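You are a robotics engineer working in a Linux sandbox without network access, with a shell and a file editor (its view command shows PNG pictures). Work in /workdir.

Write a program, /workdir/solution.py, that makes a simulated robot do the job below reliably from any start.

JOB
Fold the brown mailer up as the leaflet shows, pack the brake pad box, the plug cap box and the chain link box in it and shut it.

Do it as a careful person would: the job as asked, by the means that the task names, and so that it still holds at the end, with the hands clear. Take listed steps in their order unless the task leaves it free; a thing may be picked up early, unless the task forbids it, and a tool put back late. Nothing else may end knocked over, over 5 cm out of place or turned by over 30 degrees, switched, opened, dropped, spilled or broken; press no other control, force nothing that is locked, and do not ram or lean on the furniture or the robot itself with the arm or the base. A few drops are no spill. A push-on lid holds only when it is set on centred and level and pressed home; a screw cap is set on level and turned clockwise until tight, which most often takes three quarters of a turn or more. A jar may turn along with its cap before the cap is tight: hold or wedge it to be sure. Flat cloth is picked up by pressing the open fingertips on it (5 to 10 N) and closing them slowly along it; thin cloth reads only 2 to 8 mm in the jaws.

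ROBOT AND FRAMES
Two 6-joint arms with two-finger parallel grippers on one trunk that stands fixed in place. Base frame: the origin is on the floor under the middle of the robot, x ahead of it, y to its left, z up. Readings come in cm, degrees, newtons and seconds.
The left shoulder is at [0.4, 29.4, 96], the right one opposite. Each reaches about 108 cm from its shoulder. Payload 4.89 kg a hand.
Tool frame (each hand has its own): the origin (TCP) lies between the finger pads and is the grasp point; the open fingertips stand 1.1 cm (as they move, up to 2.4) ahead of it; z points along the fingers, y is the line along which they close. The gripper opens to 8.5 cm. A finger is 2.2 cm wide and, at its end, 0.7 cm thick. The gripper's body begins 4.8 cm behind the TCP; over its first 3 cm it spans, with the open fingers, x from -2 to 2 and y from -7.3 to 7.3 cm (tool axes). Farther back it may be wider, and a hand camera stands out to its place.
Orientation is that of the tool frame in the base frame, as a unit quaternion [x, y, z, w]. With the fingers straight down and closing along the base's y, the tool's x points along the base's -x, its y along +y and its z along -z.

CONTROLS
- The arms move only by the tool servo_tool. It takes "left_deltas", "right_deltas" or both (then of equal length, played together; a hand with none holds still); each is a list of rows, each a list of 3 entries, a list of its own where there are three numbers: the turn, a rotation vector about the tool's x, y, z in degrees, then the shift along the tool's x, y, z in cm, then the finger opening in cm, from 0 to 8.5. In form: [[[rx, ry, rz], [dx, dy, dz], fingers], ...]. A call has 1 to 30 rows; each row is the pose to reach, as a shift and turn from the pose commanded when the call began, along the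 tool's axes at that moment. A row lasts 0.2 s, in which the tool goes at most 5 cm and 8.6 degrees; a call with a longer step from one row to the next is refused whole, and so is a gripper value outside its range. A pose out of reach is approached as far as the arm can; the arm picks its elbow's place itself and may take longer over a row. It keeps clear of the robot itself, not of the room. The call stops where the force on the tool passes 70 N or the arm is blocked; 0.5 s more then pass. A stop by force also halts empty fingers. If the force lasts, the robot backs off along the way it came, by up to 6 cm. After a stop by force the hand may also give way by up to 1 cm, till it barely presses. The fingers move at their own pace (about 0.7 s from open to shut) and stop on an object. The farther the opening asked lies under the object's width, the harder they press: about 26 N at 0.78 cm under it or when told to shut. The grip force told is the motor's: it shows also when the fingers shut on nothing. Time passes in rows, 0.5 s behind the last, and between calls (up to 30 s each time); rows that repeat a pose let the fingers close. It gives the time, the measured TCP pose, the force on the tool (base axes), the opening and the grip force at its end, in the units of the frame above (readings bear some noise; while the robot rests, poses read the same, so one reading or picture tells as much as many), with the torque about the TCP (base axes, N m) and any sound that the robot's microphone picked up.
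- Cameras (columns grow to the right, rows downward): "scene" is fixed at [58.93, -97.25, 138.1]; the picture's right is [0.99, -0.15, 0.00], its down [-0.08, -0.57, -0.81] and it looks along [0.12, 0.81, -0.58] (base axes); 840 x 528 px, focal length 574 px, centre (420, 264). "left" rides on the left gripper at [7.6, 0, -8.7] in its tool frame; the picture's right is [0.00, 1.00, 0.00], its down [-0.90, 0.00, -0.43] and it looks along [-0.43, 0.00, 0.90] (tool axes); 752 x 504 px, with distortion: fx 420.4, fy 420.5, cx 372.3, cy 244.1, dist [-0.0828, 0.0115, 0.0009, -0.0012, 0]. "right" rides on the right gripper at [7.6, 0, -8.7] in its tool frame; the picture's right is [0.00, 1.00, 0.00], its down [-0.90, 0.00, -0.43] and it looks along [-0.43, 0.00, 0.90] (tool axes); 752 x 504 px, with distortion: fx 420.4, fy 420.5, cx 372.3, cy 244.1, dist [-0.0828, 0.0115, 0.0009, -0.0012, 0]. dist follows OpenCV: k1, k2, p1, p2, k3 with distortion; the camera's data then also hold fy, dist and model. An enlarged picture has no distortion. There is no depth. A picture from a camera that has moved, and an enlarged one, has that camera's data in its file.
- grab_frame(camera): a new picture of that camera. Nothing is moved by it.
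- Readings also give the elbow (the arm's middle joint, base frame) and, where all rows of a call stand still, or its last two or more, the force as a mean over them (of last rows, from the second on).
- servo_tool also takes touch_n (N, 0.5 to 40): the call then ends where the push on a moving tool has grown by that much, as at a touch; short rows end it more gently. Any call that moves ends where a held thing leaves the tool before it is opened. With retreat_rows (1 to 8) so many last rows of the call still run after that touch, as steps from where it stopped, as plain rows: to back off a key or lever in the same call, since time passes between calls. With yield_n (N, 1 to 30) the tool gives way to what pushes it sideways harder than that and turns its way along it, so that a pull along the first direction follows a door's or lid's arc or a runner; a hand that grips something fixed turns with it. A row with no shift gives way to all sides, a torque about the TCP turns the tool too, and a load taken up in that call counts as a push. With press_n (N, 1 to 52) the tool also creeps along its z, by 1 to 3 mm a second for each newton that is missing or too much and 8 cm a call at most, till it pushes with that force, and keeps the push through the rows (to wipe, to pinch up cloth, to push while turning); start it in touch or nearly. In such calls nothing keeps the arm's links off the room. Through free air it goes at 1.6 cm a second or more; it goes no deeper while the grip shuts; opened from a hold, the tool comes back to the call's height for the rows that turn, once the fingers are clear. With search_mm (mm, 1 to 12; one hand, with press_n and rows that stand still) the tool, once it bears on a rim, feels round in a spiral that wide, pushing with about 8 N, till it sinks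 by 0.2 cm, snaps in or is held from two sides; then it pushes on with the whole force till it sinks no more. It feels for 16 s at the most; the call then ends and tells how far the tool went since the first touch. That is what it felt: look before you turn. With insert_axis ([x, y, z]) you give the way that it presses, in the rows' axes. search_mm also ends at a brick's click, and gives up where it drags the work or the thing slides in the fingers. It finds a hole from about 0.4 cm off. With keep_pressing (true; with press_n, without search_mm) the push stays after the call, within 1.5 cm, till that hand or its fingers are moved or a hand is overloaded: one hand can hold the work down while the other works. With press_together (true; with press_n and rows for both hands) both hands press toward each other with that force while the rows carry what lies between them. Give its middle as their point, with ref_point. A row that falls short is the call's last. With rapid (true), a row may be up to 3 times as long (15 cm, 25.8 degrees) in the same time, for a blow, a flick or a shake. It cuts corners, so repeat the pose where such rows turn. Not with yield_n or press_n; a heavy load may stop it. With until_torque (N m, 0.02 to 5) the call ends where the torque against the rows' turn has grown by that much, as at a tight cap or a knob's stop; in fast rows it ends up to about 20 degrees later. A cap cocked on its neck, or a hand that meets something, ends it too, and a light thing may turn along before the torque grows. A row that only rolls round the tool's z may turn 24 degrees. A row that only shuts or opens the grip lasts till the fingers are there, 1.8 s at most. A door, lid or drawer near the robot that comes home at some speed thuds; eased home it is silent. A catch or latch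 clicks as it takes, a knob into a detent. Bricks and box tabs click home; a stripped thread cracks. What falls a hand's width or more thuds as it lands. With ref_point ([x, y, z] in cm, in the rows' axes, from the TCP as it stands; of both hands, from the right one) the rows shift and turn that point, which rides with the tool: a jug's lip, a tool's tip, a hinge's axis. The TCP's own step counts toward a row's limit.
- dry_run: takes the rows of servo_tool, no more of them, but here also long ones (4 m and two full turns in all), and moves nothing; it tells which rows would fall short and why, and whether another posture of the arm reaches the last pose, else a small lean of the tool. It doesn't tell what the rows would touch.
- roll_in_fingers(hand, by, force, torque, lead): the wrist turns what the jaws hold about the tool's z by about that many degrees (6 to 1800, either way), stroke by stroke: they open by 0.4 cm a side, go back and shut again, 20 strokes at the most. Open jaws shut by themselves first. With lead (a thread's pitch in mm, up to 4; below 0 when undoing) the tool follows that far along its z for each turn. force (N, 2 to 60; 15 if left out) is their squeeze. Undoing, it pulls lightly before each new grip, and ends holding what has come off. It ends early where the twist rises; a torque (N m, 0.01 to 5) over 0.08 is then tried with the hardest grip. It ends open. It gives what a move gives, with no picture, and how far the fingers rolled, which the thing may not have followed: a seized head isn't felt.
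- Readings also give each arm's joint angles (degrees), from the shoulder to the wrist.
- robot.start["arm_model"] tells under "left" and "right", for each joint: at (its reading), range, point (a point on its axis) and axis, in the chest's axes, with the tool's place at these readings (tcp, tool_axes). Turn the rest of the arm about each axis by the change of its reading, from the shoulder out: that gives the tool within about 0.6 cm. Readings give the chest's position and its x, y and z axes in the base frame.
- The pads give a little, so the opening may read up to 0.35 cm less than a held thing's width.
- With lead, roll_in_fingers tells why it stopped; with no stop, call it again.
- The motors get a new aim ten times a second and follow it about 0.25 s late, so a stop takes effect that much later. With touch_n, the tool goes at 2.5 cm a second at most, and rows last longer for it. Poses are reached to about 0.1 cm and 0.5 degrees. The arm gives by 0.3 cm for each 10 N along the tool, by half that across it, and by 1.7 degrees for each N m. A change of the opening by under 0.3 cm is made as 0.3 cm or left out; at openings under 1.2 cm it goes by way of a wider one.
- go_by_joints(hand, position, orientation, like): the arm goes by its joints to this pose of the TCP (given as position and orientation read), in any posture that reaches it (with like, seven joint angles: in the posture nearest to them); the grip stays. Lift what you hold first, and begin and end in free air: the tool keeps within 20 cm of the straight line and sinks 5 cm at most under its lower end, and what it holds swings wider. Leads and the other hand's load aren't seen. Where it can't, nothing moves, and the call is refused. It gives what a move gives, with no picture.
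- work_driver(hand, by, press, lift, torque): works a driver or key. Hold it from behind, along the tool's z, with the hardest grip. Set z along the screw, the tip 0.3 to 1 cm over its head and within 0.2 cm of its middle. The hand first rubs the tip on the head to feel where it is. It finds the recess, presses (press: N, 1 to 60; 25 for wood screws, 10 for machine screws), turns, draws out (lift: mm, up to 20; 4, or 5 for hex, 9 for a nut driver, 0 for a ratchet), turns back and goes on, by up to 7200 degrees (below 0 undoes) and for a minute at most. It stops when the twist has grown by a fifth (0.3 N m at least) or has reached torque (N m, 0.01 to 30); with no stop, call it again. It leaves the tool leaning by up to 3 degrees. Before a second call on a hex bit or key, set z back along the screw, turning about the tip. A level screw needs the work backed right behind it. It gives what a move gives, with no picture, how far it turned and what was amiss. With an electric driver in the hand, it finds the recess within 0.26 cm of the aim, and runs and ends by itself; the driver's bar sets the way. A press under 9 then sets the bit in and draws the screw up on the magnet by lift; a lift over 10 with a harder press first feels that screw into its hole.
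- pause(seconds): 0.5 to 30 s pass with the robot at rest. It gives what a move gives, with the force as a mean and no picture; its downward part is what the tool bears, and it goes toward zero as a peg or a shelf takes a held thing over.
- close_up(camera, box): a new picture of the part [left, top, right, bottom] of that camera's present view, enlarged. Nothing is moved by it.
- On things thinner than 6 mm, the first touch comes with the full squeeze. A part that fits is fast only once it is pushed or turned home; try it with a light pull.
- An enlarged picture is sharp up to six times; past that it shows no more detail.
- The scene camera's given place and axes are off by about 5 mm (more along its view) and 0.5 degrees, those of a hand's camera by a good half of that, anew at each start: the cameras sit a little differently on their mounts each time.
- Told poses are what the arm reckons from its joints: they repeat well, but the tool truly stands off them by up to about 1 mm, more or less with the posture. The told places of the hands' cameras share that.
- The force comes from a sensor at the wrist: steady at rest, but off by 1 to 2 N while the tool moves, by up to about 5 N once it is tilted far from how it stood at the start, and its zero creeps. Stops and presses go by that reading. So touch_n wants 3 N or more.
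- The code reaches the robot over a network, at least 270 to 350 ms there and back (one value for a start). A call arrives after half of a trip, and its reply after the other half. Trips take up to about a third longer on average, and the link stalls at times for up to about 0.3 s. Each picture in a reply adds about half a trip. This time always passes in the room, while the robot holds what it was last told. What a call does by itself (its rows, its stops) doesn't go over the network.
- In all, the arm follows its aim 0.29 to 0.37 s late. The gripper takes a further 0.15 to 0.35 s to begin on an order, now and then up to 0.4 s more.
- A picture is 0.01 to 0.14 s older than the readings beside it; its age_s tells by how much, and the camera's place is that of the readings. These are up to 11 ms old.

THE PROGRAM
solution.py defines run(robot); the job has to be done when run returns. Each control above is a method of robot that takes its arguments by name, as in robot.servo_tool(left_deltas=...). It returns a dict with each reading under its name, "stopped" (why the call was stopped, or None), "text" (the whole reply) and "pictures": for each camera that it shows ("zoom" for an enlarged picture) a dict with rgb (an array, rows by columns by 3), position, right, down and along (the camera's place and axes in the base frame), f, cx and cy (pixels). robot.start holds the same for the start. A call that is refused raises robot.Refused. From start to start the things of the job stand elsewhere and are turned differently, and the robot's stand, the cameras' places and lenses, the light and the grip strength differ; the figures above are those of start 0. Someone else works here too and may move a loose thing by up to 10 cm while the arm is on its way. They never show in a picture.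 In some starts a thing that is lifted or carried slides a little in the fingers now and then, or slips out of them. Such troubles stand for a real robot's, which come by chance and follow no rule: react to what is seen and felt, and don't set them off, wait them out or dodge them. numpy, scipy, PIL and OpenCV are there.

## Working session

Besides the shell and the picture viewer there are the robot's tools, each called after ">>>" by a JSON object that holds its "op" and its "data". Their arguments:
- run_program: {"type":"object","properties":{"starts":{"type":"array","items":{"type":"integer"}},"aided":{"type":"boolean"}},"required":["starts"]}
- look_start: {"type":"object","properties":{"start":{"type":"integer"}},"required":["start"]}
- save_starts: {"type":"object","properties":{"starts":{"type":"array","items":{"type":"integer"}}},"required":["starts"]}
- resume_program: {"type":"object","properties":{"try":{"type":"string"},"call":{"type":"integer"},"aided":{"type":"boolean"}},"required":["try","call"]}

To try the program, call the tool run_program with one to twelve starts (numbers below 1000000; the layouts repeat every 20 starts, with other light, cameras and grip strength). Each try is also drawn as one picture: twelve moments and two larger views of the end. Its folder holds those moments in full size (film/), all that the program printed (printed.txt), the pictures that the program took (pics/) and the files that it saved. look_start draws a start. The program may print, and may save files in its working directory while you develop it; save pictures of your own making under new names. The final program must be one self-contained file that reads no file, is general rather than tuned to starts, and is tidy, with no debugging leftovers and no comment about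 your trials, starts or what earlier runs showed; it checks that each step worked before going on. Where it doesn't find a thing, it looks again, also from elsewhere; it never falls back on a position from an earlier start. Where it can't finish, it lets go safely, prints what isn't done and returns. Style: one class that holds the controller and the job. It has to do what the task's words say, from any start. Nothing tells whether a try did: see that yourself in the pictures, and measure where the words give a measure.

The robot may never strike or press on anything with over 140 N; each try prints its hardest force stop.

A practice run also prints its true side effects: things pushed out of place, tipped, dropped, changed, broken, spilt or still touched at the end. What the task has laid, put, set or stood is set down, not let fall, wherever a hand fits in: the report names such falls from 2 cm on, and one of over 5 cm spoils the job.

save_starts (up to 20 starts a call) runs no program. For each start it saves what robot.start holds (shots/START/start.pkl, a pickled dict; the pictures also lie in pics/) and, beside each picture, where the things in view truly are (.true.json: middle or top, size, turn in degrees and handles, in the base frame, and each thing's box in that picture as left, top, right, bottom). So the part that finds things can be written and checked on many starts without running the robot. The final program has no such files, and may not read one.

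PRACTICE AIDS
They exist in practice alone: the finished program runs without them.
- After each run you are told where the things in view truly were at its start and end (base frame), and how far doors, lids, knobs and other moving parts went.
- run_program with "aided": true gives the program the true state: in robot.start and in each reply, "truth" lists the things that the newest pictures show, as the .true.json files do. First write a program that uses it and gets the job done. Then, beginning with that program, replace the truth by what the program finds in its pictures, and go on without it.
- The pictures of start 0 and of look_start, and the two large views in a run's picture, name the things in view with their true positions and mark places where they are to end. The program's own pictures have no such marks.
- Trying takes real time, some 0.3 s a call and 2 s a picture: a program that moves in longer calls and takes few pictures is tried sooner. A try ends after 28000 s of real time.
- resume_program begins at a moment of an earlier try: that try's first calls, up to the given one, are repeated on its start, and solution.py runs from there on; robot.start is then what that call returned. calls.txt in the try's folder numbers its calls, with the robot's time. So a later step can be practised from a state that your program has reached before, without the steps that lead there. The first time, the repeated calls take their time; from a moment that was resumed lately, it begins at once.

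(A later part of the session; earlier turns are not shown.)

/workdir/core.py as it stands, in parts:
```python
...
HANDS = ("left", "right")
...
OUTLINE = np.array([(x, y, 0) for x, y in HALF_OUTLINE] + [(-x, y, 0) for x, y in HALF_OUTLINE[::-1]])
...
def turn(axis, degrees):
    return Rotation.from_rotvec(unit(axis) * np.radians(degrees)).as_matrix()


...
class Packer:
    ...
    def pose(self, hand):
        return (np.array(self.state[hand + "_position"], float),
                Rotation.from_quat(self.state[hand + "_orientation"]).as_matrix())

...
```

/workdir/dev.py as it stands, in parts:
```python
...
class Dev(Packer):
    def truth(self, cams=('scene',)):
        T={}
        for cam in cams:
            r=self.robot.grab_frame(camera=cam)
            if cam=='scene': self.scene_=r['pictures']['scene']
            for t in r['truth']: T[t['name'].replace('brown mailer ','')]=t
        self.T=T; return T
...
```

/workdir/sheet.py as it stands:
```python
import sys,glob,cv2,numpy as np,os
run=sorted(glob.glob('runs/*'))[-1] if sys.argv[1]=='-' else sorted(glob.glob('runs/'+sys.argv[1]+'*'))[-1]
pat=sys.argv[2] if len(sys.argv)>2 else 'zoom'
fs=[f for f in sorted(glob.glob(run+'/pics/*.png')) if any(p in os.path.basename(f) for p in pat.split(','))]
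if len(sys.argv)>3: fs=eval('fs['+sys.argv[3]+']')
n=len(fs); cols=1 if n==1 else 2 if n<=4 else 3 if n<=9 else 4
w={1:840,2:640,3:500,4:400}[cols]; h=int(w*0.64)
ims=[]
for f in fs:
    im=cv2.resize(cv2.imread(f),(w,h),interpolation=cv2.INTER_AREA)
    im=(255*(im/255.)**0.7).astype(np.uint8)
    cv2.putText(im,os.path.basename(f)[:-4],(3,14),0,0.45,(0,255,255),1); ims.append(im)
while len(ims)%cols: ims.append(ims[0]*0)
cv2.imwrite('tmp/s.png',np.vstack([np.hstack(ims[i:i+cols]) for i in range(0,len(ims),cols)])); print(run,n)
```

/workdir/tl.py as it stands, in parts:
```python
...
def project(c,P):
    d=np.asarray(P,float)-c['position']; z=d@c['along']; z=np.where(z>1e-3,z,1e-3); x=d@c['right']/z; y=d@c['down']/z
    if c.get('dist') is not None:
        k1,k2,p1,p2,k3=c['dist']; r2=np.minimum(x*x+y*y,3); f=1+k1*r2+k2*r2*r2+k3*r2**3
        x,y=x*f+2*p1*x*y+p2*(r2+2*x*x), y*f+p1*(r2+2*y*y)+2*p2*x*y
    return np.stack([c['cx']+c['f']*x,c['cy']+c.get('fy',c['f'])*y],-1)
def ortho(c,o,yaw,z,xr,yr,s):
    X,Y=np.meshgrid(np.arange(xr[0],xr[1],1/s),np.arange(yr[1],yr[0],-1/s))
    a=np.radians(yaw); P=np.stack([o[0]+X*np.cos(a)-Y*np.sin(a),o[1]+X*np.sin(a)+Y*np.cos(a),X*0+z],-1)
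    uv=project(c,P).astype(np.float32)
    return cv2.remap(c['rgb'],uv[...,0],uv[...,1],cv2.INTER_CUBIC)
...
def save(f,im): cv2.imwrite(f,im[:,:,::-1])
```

>>> {"op": "resume_program", "data": {"try": "027_start9", "call": 129, "aided": true}}

```text
start 9: the program ran to its end; ended at 413 s after 21 calls; force stops 0; side effects: none; picture: runs/028_start9/film.png
truly, at the start (base frame, cm): brown mailer middle [72.3, -11.1, 74.1], turned -89.0 degrees; brake pad box middle [83.0, 23.7, 74.8], turned 144.0 degrees; brown mailer inside top [72.7, -11.1, 74.3], turned -89.0 degrees; plug cap box middle [98.9, -36.7, 74.8], turned 36.0 degrees; chain link box middle [69.7, -45.1, 74.8], turned 106.0 degrees; brown mailer left inner wall middle [72.2, 8.7, 74.1], turned to 0.0 degrees (shut 90.0, open 0.0); brown mailer left wall top middle [72.2, 5.1, 74.1], turned to 0.0 degrees (shut 90.0, open 0.0); brown mailer left front ear middle [63.5, 0.4, 74.1], turned to -0.0 degrees (shut 90.0, open 0.0); brown mailer left outer wall middle [72.2, 1.5, 74.1], turned to -0.0 degrees (shut 90.0, open 0.0); brown mailer left back ear middle [81.0, 0.5, 74.1], turned to 0.0 degrees (shut 90.0, open 0.0); brown mailer front wall middle [63.5, -11.1, 74.1], turned to -0.0 degrees (shut 90.0, open 0.0); brown mailer right inner wall middle [72.5, -30.8, 74.1], turned to 0.0 degrees (shut 90.0, open 0.0); brown mailer right wall top middle [72.5, -27.2, 74.1], turned to 0.0 degrees (shut 90.0, open 0.0); brown mailer left lid wing middle [89.9, -0.3, 74.1], turned to 0.0 degrees (shut 90.0, open 0.0); brown mailer back wall middle [81.3, -11.0, 74.1], turned to -0.0 degrees (shut 90.0, open 0.0); brown mailer right front ear middle [63.7, -22.6, 74.1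], turned to -0.0 degrees (shut 90.0, open 0.0)
truly, at the end (base frame, cm): brown mailer middle [70.1, 0.1, 74.1], turned -88.0 degrees; brake pad box middle [83.0, 23.7, 74.8], turned 144.0 degrees; brown mailer inside top [70.5, 0.1, 74.3], turned -88.0 degrees; plug cap box middle [98.9, -36.7, 74.8], turned 36.0 degrees; chain link box middle [69.7, -45.1, 74.8], turned 106.0 degrees; brown mailer back wall middle [75.7, 0.3, 77.4], turned to 91.2 degrees (shut 90.0, open 0.0); brown mailer left back ear middle [72.9, 9.2, 77.2], turned to 89.5 degrees (shut 90.0, open 0.0); brown mailer left lid wing middle [69.9, 7.8, 78.1], turned to 103.2 degrees (shut 90.0, open 0.0); brown mailer lid middle [70.2, 0.1, 80.4], turned to 91.0 degrees (shut 90.0, open 0.0); brown mailer left inner wall middle [69.8, 8.8, 77.6], turned to 98.3 degrees (shut 90.0, open 0.0); brown mailer left outer wall middle [69.8, 9.5, 77.4], turned to 89.6 degrees (shut 90.0, open 0.0); brown mailer left wall top middle [69.8, 9.1, 80.7], turned to 81.0 degrees (shut 90.0, open 0.0); brown mailer front wall middle [64.4, -0.1, 77.4], turned to 89.2 degrees (shut 90.0, open 0.0); brown mailer tuck flap middle [64.7, -0.1, 77.3], turned to 88.6 degrees (shut 90.0, open 0.0); brown mailer right wall top middle [70.5, -8.9, 80.7], turned to 81.9 degrees (shut 90.0, open 0.0); brown mailer left front ear middle [66.6, 9.0, 77.3], turned to 89.5 degrees (shut 90.0, open 0.0)
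truly, parts that move: brown mailer left inner wall turns from 90 (shut) to 0 (open) degrees: 0 at the start, 0 to 98.3 on the way, 98.3 at the end; brown mailer left wall top turns from 90 (shut) to 0 (open) degrees: 0 at the start, 0 to 81 on the way, 81 at the end; brown mailer left front ear turns from 90 (shut) to 0 (open) degrees: -0 at the start, -0 to 89.5 on the way, 89.5 at the end; brown mailer left outer wall turns from 90 (shut) to 0 (open) degrees: -0 at the start, -0 to 89.6 on the way, 89.6 at the end; brown mailer left back ear turns from 90 (shut) to 0 (open) degrees: 0 at the start, 0 to 89.5 on the way, 89.5 at the end; brown mailer front wall turns from 90 (shut) to 0 (open) degrees: -0 at the start, -0 to 89.5 on the way, 89.2 at the end; brown mailer right inner wall turns from 90 (shut) to 0 (open) degrees: 0 at the start, 0 to 97.4 on the way, 97.4 at the end; brown mailer right wall top turns from 90 (shut) to 0 (open) degrees: 0 at the start, 0 to 81.9 on the way, 81.9 at the end
left #131 | l tip[-3.51  6.93  2.85] e[-0.01  0.08  0.05] F[-0.7  4.9  1.4] g0.0 | r tip[ 1.54  4.04 16.33] e[ 0.03 -0.02  0.14] F[ 1.  -1.7  2.9] g3.93
  [zoom] #133 B=91 F=90 lBE=90 lFE=90 lI=98 lW=103 lO=90 lT=81 Lid=3 rW=99 Tuck=110 pose [ 71.3   0.2 -88. ] tilt 0 off [0.1 0.2] 1.4
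s #134 | l tip[-3.48  6.84  2.79] e[ 0.02 -0.01 -0.01] F[0.4 1.7 0.3] g0.0 | r tip[ 1.53 -0.55 13.73] e[ 0.03 -0.    0.28] F[-0.2 -1.2  4.4] g4.04
  [zoom] #135 B=91 lBE=90 lFE=90 lI=98 lW=103 lO=90 lT=81 Lid=29 rW=99 rT=82 Tuck=108 pose [ 71.2   0.2 -88. ] tilt 0 off [0.1 0.1] 1.4
s #136 | l tip[-3.48  6.85  2.8 ] e[ 0.02 -0.    0.  ] F[0.1 2.9 0.6] g0.0 | r tip[ 1.5  -2.54 10.56] e[-0.01 -0.08  0.25] F[ 1.2 -3.2  3.3] g4.04
  [zoom] #137 B=91 F=90 lBE=90 lI=98 lW=103 lO=90 lT=81 Lid=53 rW=99 rT=82 Tuck=107 pose [ 71.2   0.2 -88. ] tilt 0 off [0.1 0.1] 1.4
s #139 | l tip[-3.51  6.93  2.82] e[-0.01  0.08  0.02] F[0.1 3.9 0.8] g0.0 | r tip[ 1.48 -3.03  8.75] e[-0.03 -0.11  0.13] F[ 1.1 -3.8  3.4] g4.04
  [zoom] #140 B=91 F=90 lBE=90 lI=98 lW=103 lO=90 lT=81 Lid=65 rW=99 rT=82 Tuck=106 pose [ 71.3   0.3 -88. ] tilt 0 off [0.  0.2] 1.4
s #141 | l tip[-3.49  6.87  2.78] e[ 0.01  0.02 -0.02] F[-0.4  1.8  0.1] g0.0 | r tip[ 1.53 -4.1   8.23] e[ 0.02  0.08 -0.  ] F[-0.2  0.6  1.4] g3.87
  [zoom] #142 B=91 F=89 lBE=90 lI=98 lW=103 lO=90 lT=81 Lid=76 rW=99 rT=82 Tuck=101 pose [ 70.8   0.1 -88. ] tilt 0 off [ 0.2 -0.3] 1.4
s #143 | l tip[-3.5   6.87  2.78] e[-0.    0.02 -0.02] F[-0.4  1.4  0.1] g0.0 | r tip[ 1.5  -5.18  6.87] e[-0.01  0.03  0.06] F[1.  0.6 1.4] g3.87
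  [zoom] #144 B=91 F=89 lBE=90 lI=98 lW=103 lO=90 Lid=88 rFE=90 rW=99 rT=82 Tuck=91 pose [ 70.1   0.1 -88. ] tilt 0 off [ 0.19 -1.  ] 1.4
press #145 | r tip[ 1.51 -5.17  6.5 ] e[ 0.    0.04 -0.01] F[ 0.2 -0.8  2.2] g3.87
  [] #146 B=91 F=89 lBE=90 lI=98 lW=103 lO=90 Lid=91 rFE=90 rW=99 rT=82 Tuck=89 pose [ 70.1   0.1 -88. ] tilt 0 off [ 0.19 -1.  ] 1.4
  [zoom] #148 B=91 F=89 lBE=90 lFE=90 lI=98 lW=103 lO=90 lT=81 Lid=91 rT=82 Tuck=89 pose [ 70.1   0.1 -88. ] tilt 0 off [ 0.19 -1.  ] 1.4
  [] #150 B=91 F=89 lBE=90 lFE=90 lI=98 lW=103 lO=90 lT=81 Lid=91 rT=82 Tuck=89 pose [ 70.1   0.1 -88. ] tilt 0 off [ 0.19 -1.  ] 1.4
```

```bash
cd /workdir && python3 sheet.py - zoom 2:8
```

```text
runs/028_start9 6
```

View /workdir/tmp/s.png

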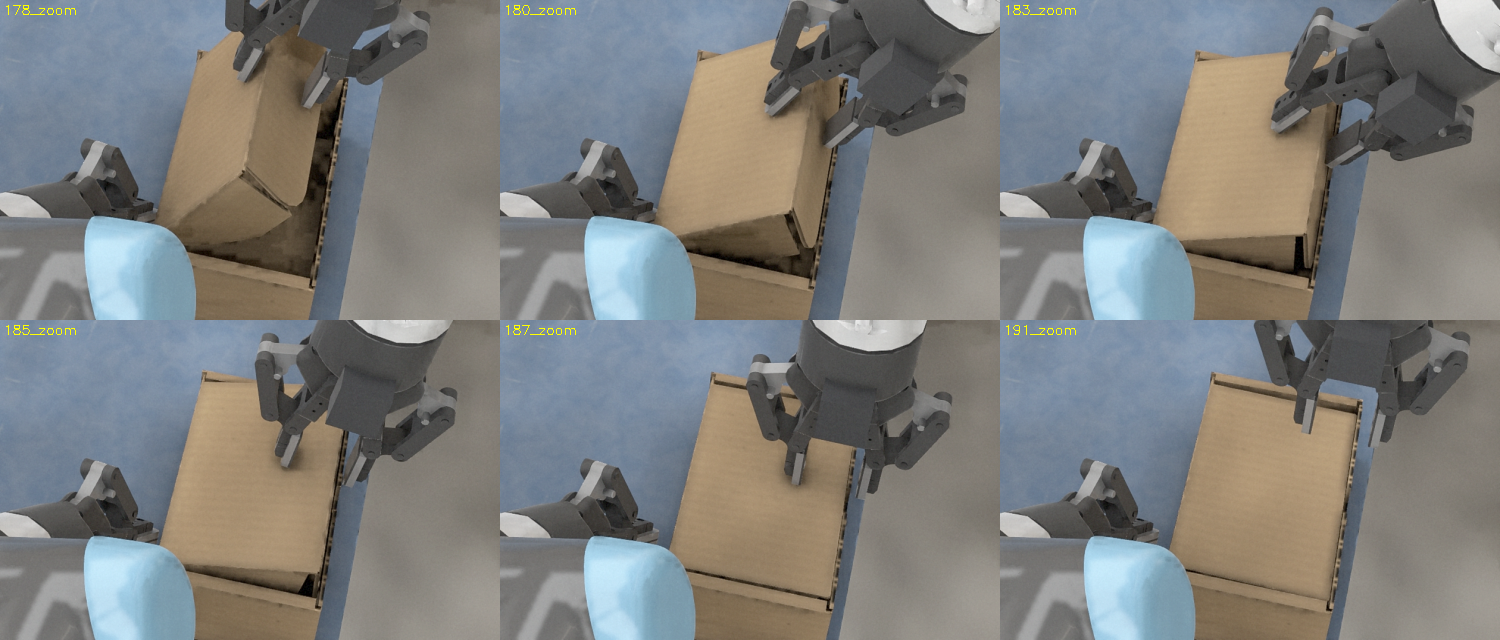

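```bash
cd /workdir && cat > survey.py <<'EOF'
import json,glob,pickle,numpy as np,cv2
from tl import *
from core import *
def truth(s):
    T={}
    for f in glob.glob(f'shots/{s}/pics/*.true.json'):
        L=json.load(open(f)); L=L if isinstance(L,list) else L.get('things',L)
        for t in L: T[t['name']]=t
    return T
if __name__=='__main__':
    ims=[]
    for s in range(20):
        T=truth(s); st=pickle.load(open(f'shots/{s}/start.pkl','rb'))
        c=st['pictures']['scene']
        im=ortho(c,(0,0),-90,74,(-80,80),(45,135),2.4)
        f=lambda n:(f"{T[n]['centre'][0]:.0f},{T[n]['centre'][1]:.0f},{T[n].get('yaw',0):.0f}" if n in T else '-')
        print(s,'|'.join(f(n) for n in ('brown mailer','brake pad box','plug cap box','chain link box')),[ (n,T[n].get('centre')) for n in T if 'mailer' not in n and ' box' not in n],np.round(st['left_position']),np.round(st['right_position']),np.round(c['position']))
        cv2.putText(im,str(s),(3,20),0,0.7,(255,255,0),2); ims.append(im)
    save('tmp/o.png',np.vstack([np.hstack(ims[i:i+4]) for i in range(0,20,4)]))
EOF
python3 survey.py
```

```text
0 70,-22,-84|76,22,-166|85,-42,152|71,-52,132 [] [ 63.   2. 100.] [ 55. -48. 100.] [ 59. -97. 138.]
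1 72,3,-75|76,37,22|91,-15,104|66,-42,131 [] [68. 33. 98.] [ 65. -37. 104.] [ 23.  38. 167.]
2 73,-5,-79|85,25,-146|67,-26,16|78,-35,121 [] [68. 23. 99.] [ 67. -33.  97.] [ 85.  73. 134.]
3 74,-2,-96|88,17,177|69,-43,94|88,-26,97 [] [ 58.  17. 106.] [ 61. -34. 107.] [ 59.  36. 158.]
4 80,-4,9|79,41,-93|77,-35,-133|65,-20,131 [] [ 58.  25. 102.] [ 52. -21. 106.] [ 54.  75. 142.]
5 76,-15,-102|68,20,34|62,-39,-77|83,-48,168 [] [ 56.   4. 103.] [ 52. -48. 108.] [ 53. -69. 161.]
6 78,-2,-51|76,31,-10|72,-25,1|88,-31,-102 [] [ 54.  14. 105.] [ 66. -33. 104.] [ 87. -77. 136.]
7 76,-4,-55|94,36,123|73,-28,140|101,-22,-175 [] [ 64.  21. 102.] [ 57. -26. 107.] [ 83.  76. 148.]
8 79,-4,-49|76,31,15|82,-29,93|92,-35,154 [] [54. 14. 99.] [ 69. -43. 105.] [ 50.  54. 155.]
9 72,-11,-89|83,24,144|99,-37,36|70,-45,106 [] [ 63.  13. 101.] [ 63. -50. 104.] [ 65.  59. 157.]
10 73,-7,-109|86,28,21|77,-33,-32|87,-29,155 [] [61. 21. 99.] [ 69. -33. 106.] [  63. -137.  173.]
11 80,16,-172|80,36,16|65,-14,-91|90,-25,-92 [] [66. 40. 97.] [ 67. -18.  99.] [ 78.  74. 150.]
12 76,4,-70|71,47,102|78,-26,86|71,-18,-137 [] [ 60.  25. 105.] [ 67. -21. 102.] [ 52.  88. 191.]
13 75,-6,-106|70,30,-88|98,-26,173|74,-38,-121 [] [ 54.  16. 107.] [ 54. -29.  98.] [ 54.  46. 168.]
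14 74,-2,-53|69,32,121|93,-28,-41|74,-37,24 [] [ 53.  18. 101.] [ 66. -33. 101.] [ 45.  60. 152.]
15 77,-9,-69|77,28,-102|63,-29,37|78,-40,-162 [] [ 55.  12. 108.] [ 67. -42.  99.] [ 75.  64. 152.]
16 78,-2,-51|76,35,18|70,-30,-105|84,-27,-109 [] [ 57.  22. 102.] [ 61. -38. 102.] [ 69.  77. 146.]
17 74,6,-106|72,40,125|88,-27,-161|79,-18,-21 [] [ 60.  29. 101.] [ 54. -15. 102.] [ 75.  88. 139.]
18 88,8,75|78,36,-62|71,-29,-46|69,-19,155 [] [ 63.  34. 101.] [ 68. -25.  98.] [ 35. -92. 153.]
19 81,-19,-3|70,33,65|83,-38,-59|69,-39,93 [] [ 55.  13. 104.] [ 63. -43. 100.] [ 61.  71. 150.]
```

View /workdir/tmp/o.png

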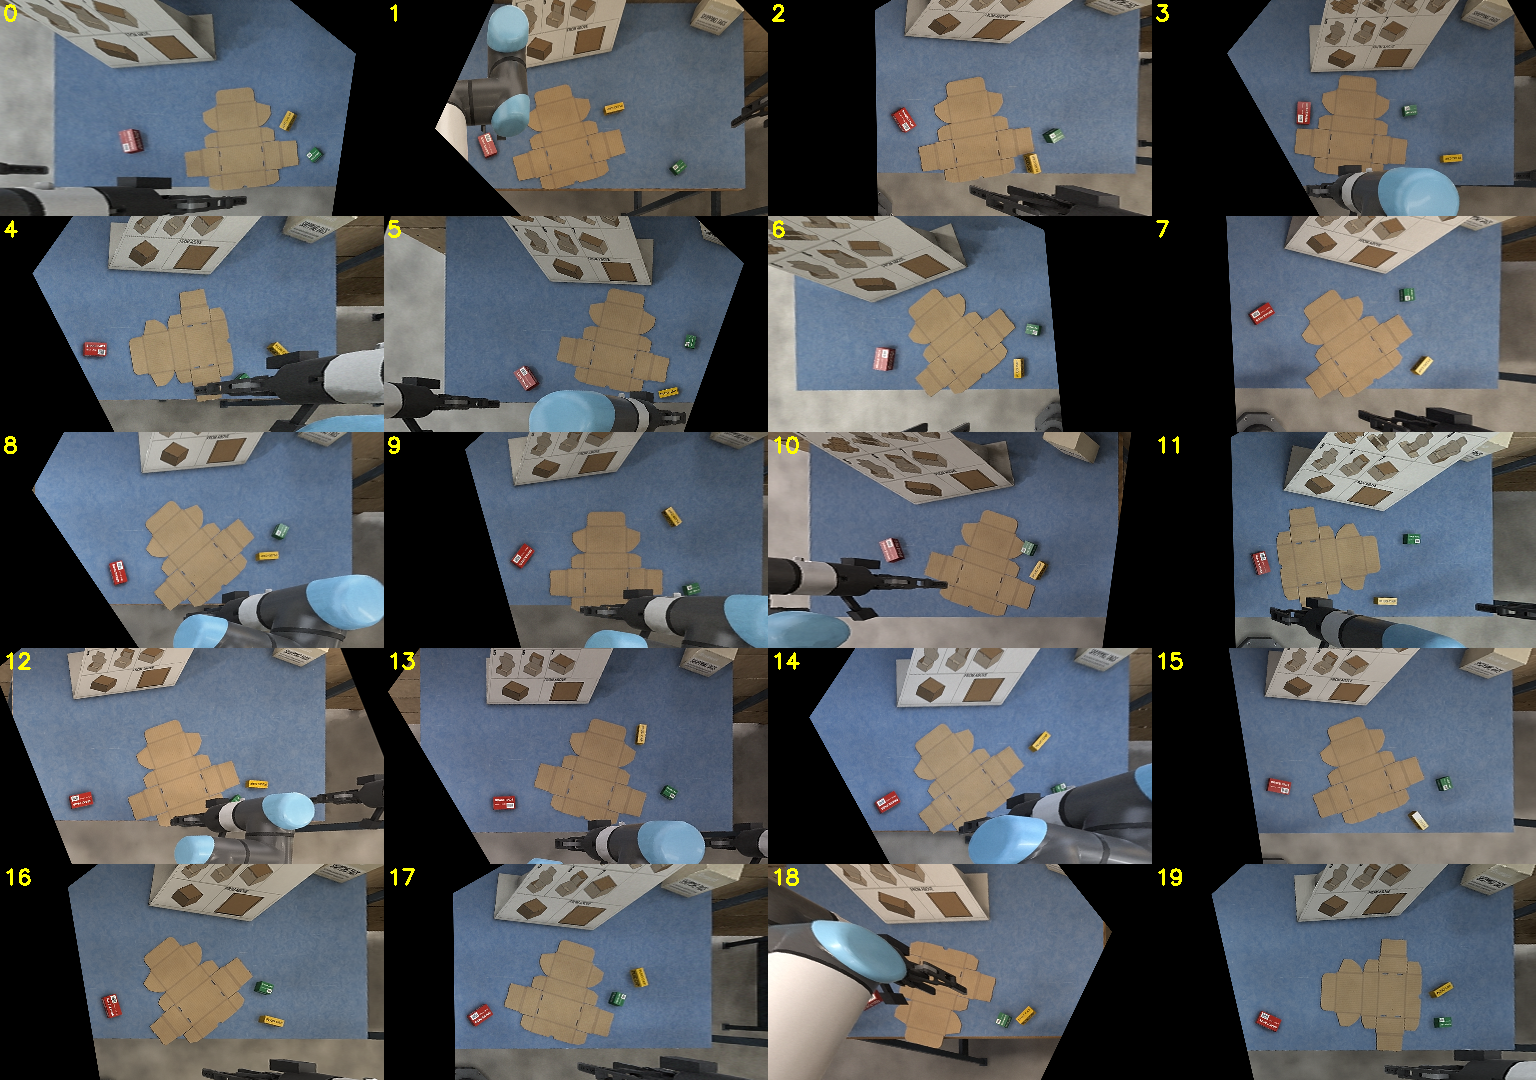

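```bash
cd /workdir && python3 - <<'EOF'
import cv2,numpy as np
ims=[cv2.resize(cv2.imread(f'shots/{s}/pics/000_{h}.png'),(300,201),interpolation=cv2.INTER_AREA) for s in (0,1,3,5,6,10,11,12,15,17) for h in ('left','right')]
cv2.imwrite('tmp/o.png',np.vstack([np.hstack(ims[i:i+4]) for i in range(0,20,4)]))
import pickle
st=pickle.load(open('shots/0/start.pkl','rb')); print(list(st)); print({k:(v if k!='rgb' else v.shape) for k,v in st['pictures']['left'].items()})
print(st['arm_model']['right'])
EOF
```

```text
['stopped', 'text', 'time_s', 'left_position', 'left_orientation', 'left_wrist_force', 'left_ft_torque', 'left_opening', 'left_finger_force', 'left_joint angles', 'left_elbow', 'right_position', 'right_orientation', 'right_wrist_force', 'right_ft_torque', 'right_opening', 'right_finger_force', 'right_joint angles', 'right_elbow', 'chest position', 'chest axes', 'pictures', 'arm_model']
{'position': array([ 54.97,   2.09, 108.62]), 'right': array([ 1.e-03,  1.e+00, -5.e-04]), 'down': array([ 9.019e-01, -7.000e-04,  4.320e-01]), 'along': array([ 4.320e-01, -9.000e-04, -9.019e-01]), 'f': 420.4, 'cx': 372.3, 'cy': 244.1, 'fy': 420.5, 'dist': array([-0.0828,  0.0115,  0.0009, -0.0012,  0.    ]), 'model': 'radial', 'age_s': 0.082, 'rgb': (504, 752, 3)}
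{'at': [-22.49, 1.27, 0.0, 109.61, 110.85, 90.0, -22.47], 'range': [[-170.0, 170.0], [-95.0, 112.0], [0.0, 0.0], [2.0, 164.0], [-66.0, 273.0], [-170.0, 170.0], [-175.0, 175.0]], 'point': [[6.0, -42.0, 0.0], [11.28, -29.25, 0.0], [11.28, -29.25, 0.0], [7.14, -41.71, 42.49], [40.98, -55.73, 28.52], [45.84, -43.99, 28.52], [55.07, -47.82, 18.52]], 'axis': [[0.0, 0.0, 1.0], [0.3826, 0.9239, 0.0], [0.0, 0.0, 0.0], [0.3826, 0.9239, 0.0], [-0.3826, -0.9239, 0.0], [-0.9239, 0.3826, 0.0004], [-0.0004, 0.0002, -1.0]], 'slides': [False, False, False, False, False, False, False], 'tcp': [55.07, -47.81, 4.31], 'tool_axes': [[-1.0, 0.0005, 0.0004], [0.0005, 1.0, 0.0002], [-0.0004, 0.0002, -1.0]]}
```

View /workdir/tmp/o.png

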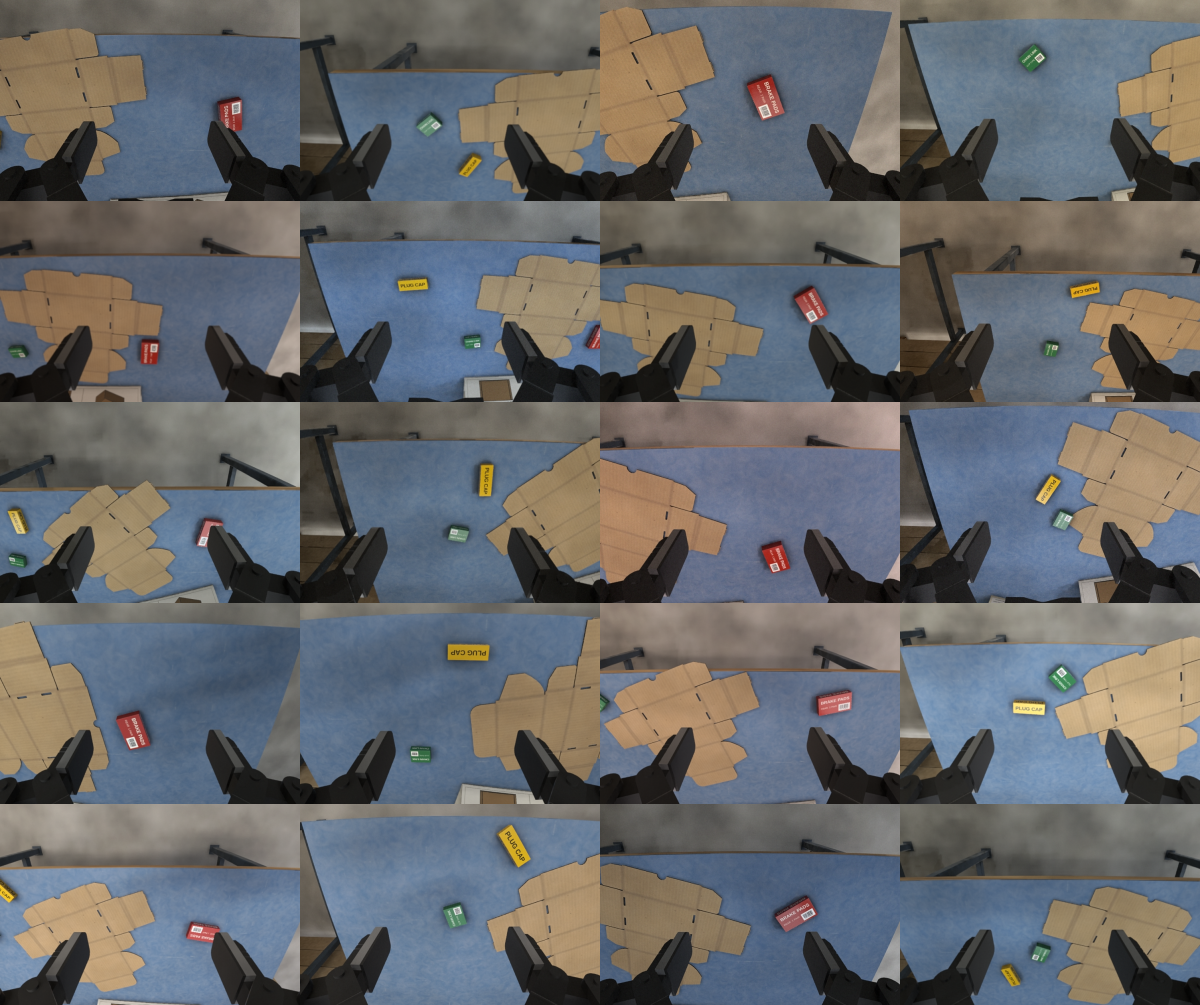

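```bash
cd /workdir && cat > colour.py <<'EOF'
from survey import *
import sys
def feats(rgb):
    L=np.log(cv2.GaussianBlur(rgb.astype(np.float32),(0,0),1.0)+6)
    return np.dstack([L[...,0]-L[...,1],L[...,2]-L[...,1],L[...,1]])
def poly(c,P):
    m=np.zeros(c['rgb'].shape[:2],np.uint8); cv2.fillPoly(m,[project(c,P).round().astype(np.int32)],1); return m
W=np.full((700,900,3),255,np.uint8)
col={'card':(150,100,50),'brake pad box':(255,0,0),'plug cap box':(220,200,0),'chain link box':(0,160,0),'table':(0,0,255),'floor':(128,128,128),'finger':(0,0,0)}
rng=np.random.default_rng(0)
for d in sorted(glob.glob('shots/*')):
    s=int(d.split('/')[1]); T=truth(s); st=pickle.load(open(f'shots/{s}/start.pkl','rb'))
    for h in HANDS:
        c=st['pictures'][h]; F=feats(c['rgb'])
        blue=(F[...,1]-F[...,0]>0.3)&(F[...,2]>3.7); ref=np.median(F[blue],0); G=F-ref
        fing=np.zeros(F.shape[:2],np.uint8); cv2.fillPoly(fing,[np.array([(0,504),(0,400),(200,280),(270,280),(270,504)]),np.array([(752,504),(752,400),(550,280),(480,280),(480,504)])],1)
        M={}
        t=T['brown mailer']; M['card']=cv2.erode(poly(c,OUTLINE@turn(Z,t['yaw']).T+[*t['centre'][:2],74.3]),np.ones((15,15)))>0
        for n in list(col)[1:4]:
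            if n in T:
                t=T[n]; M[n]=cv2.erode(poly(c,np.array([[i*t['size'][0]/2,j*t['size'][1]/2,0] for i,j in ((1,1),(1,-1),(-1,-1),(-1,1))])@turn(Z,t['yaw']).T+[*t['centre'][:2],75.7]),np.ones((7,7)))>0
        M['table']=cv2.erode(blue.astype(np.uint8),np.ones((9,9)))>0
        M['floor']=poly(c,np.array([[45,c['position'][1]+a,74] for a in (-20,20)]+[[52,c['position'][1]+a,74] for a in (20,-20)]))>0
        for n in M: M[n]&=fing==0
        M['finger']=np.zeros_like(blue); M['finger'][400:480,130:200]=1
        for n,m in M.items():
            v=G[m]
            if len(v)==0: continue
            for a,b,_ in v[rng.integers(len(v),size=120)]: cv2.circle(W,(int(250+a*300),int(100-b*220)),1,col[n],-1)
        if h=='left' and s<20: print(s,ref.round(2),np.median(G[M['card']],0).round(2) if M['card'].any() else '',np.median(G[M['finger']],0).round(2),end=' ; ')
for a in np.arange(-0.5,2.1,0.5): cv2.line(W,(int(250+a*300),0),(int(250+a*300),700),(200,200,200)); cv2.putText(W,str(a),(int(250+a*300),12),0,0.4,(0,0,0))
for b in np.arange(-2.5,0.6,0.5): cv2.line(W,(0,int(100-b*220)),(900,int(100-b*220)),(200,200,200)); cv2.putText(W,str(b),(0,int(100-b*220)),0,0.4,(0,0,0))
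save('tmp/o.png',W)
EOF
python3 colour.py | cut -c1-900
```

```text
0 [-0.18  0.19  4.68] [ 0.35 -0.48  0.15] [ 0.22 -0.27 -1.43] ; 1 [-0.15  0.16  4.68] [ 0.37 -0.5   0.23] [ 0.22 -0.24 -1.14] ; 10 [-0.1   0.21  4.75] [ 0.36 -0.49  0.16] [ 0.21 -0.19 -0.97] ; 11 [-0.2  0.2  4.7] [ 0.34 -0.48  0.31] [ 0.18 -0.2  -1.19] ; 12 [-0.13  0.19  4.8 ] [ 0.35 -0.46  0.17] [ 0.22 -0.23 -1.3 ] ; 13 [-0.14  0.2   4.85] [ 0.34 -0.47  0.14] [ 0.2  -0.25 -1.37] ; 14 [-0.18  0.21  4.89] [ 0.34 -0.45  0.16] [ 0.16 -0.13 -1.08] ; 15 [-0.17  0.18  4.95] [ 0.34 -0.45  0.17] [ 0.16 -0.14 -1.19] ; 16 [-0.17  0.17  4.81] [ 0.34 -0.48  0.14] [ 0.18 -0.21 -1.11] ; 17 [-0.2   0.24  4.65] [ 0.35 -0.48  0.14] [ 0.18 -0.2  -1.15] ; 18 [-0.16  0.17  4.6 ] [ 0.35 -0.48  0.28] [ 0.19 -0.2  -1.25] ; 19 [-0.17  0.17  4.74] [ 0.34 -0.47  0.1 ] [ 0.19 -0.2  -1.15] ; 2 [-0.16  0.19  4.82] [ 0.34 -0.47  0.13] [ 0.2  -0.23 -1.26] ; 3 [-0.13  0.18  4.64] [ 0.37 -0.49  0.12] [ 0.2  -0.23 -1.2 ]
```

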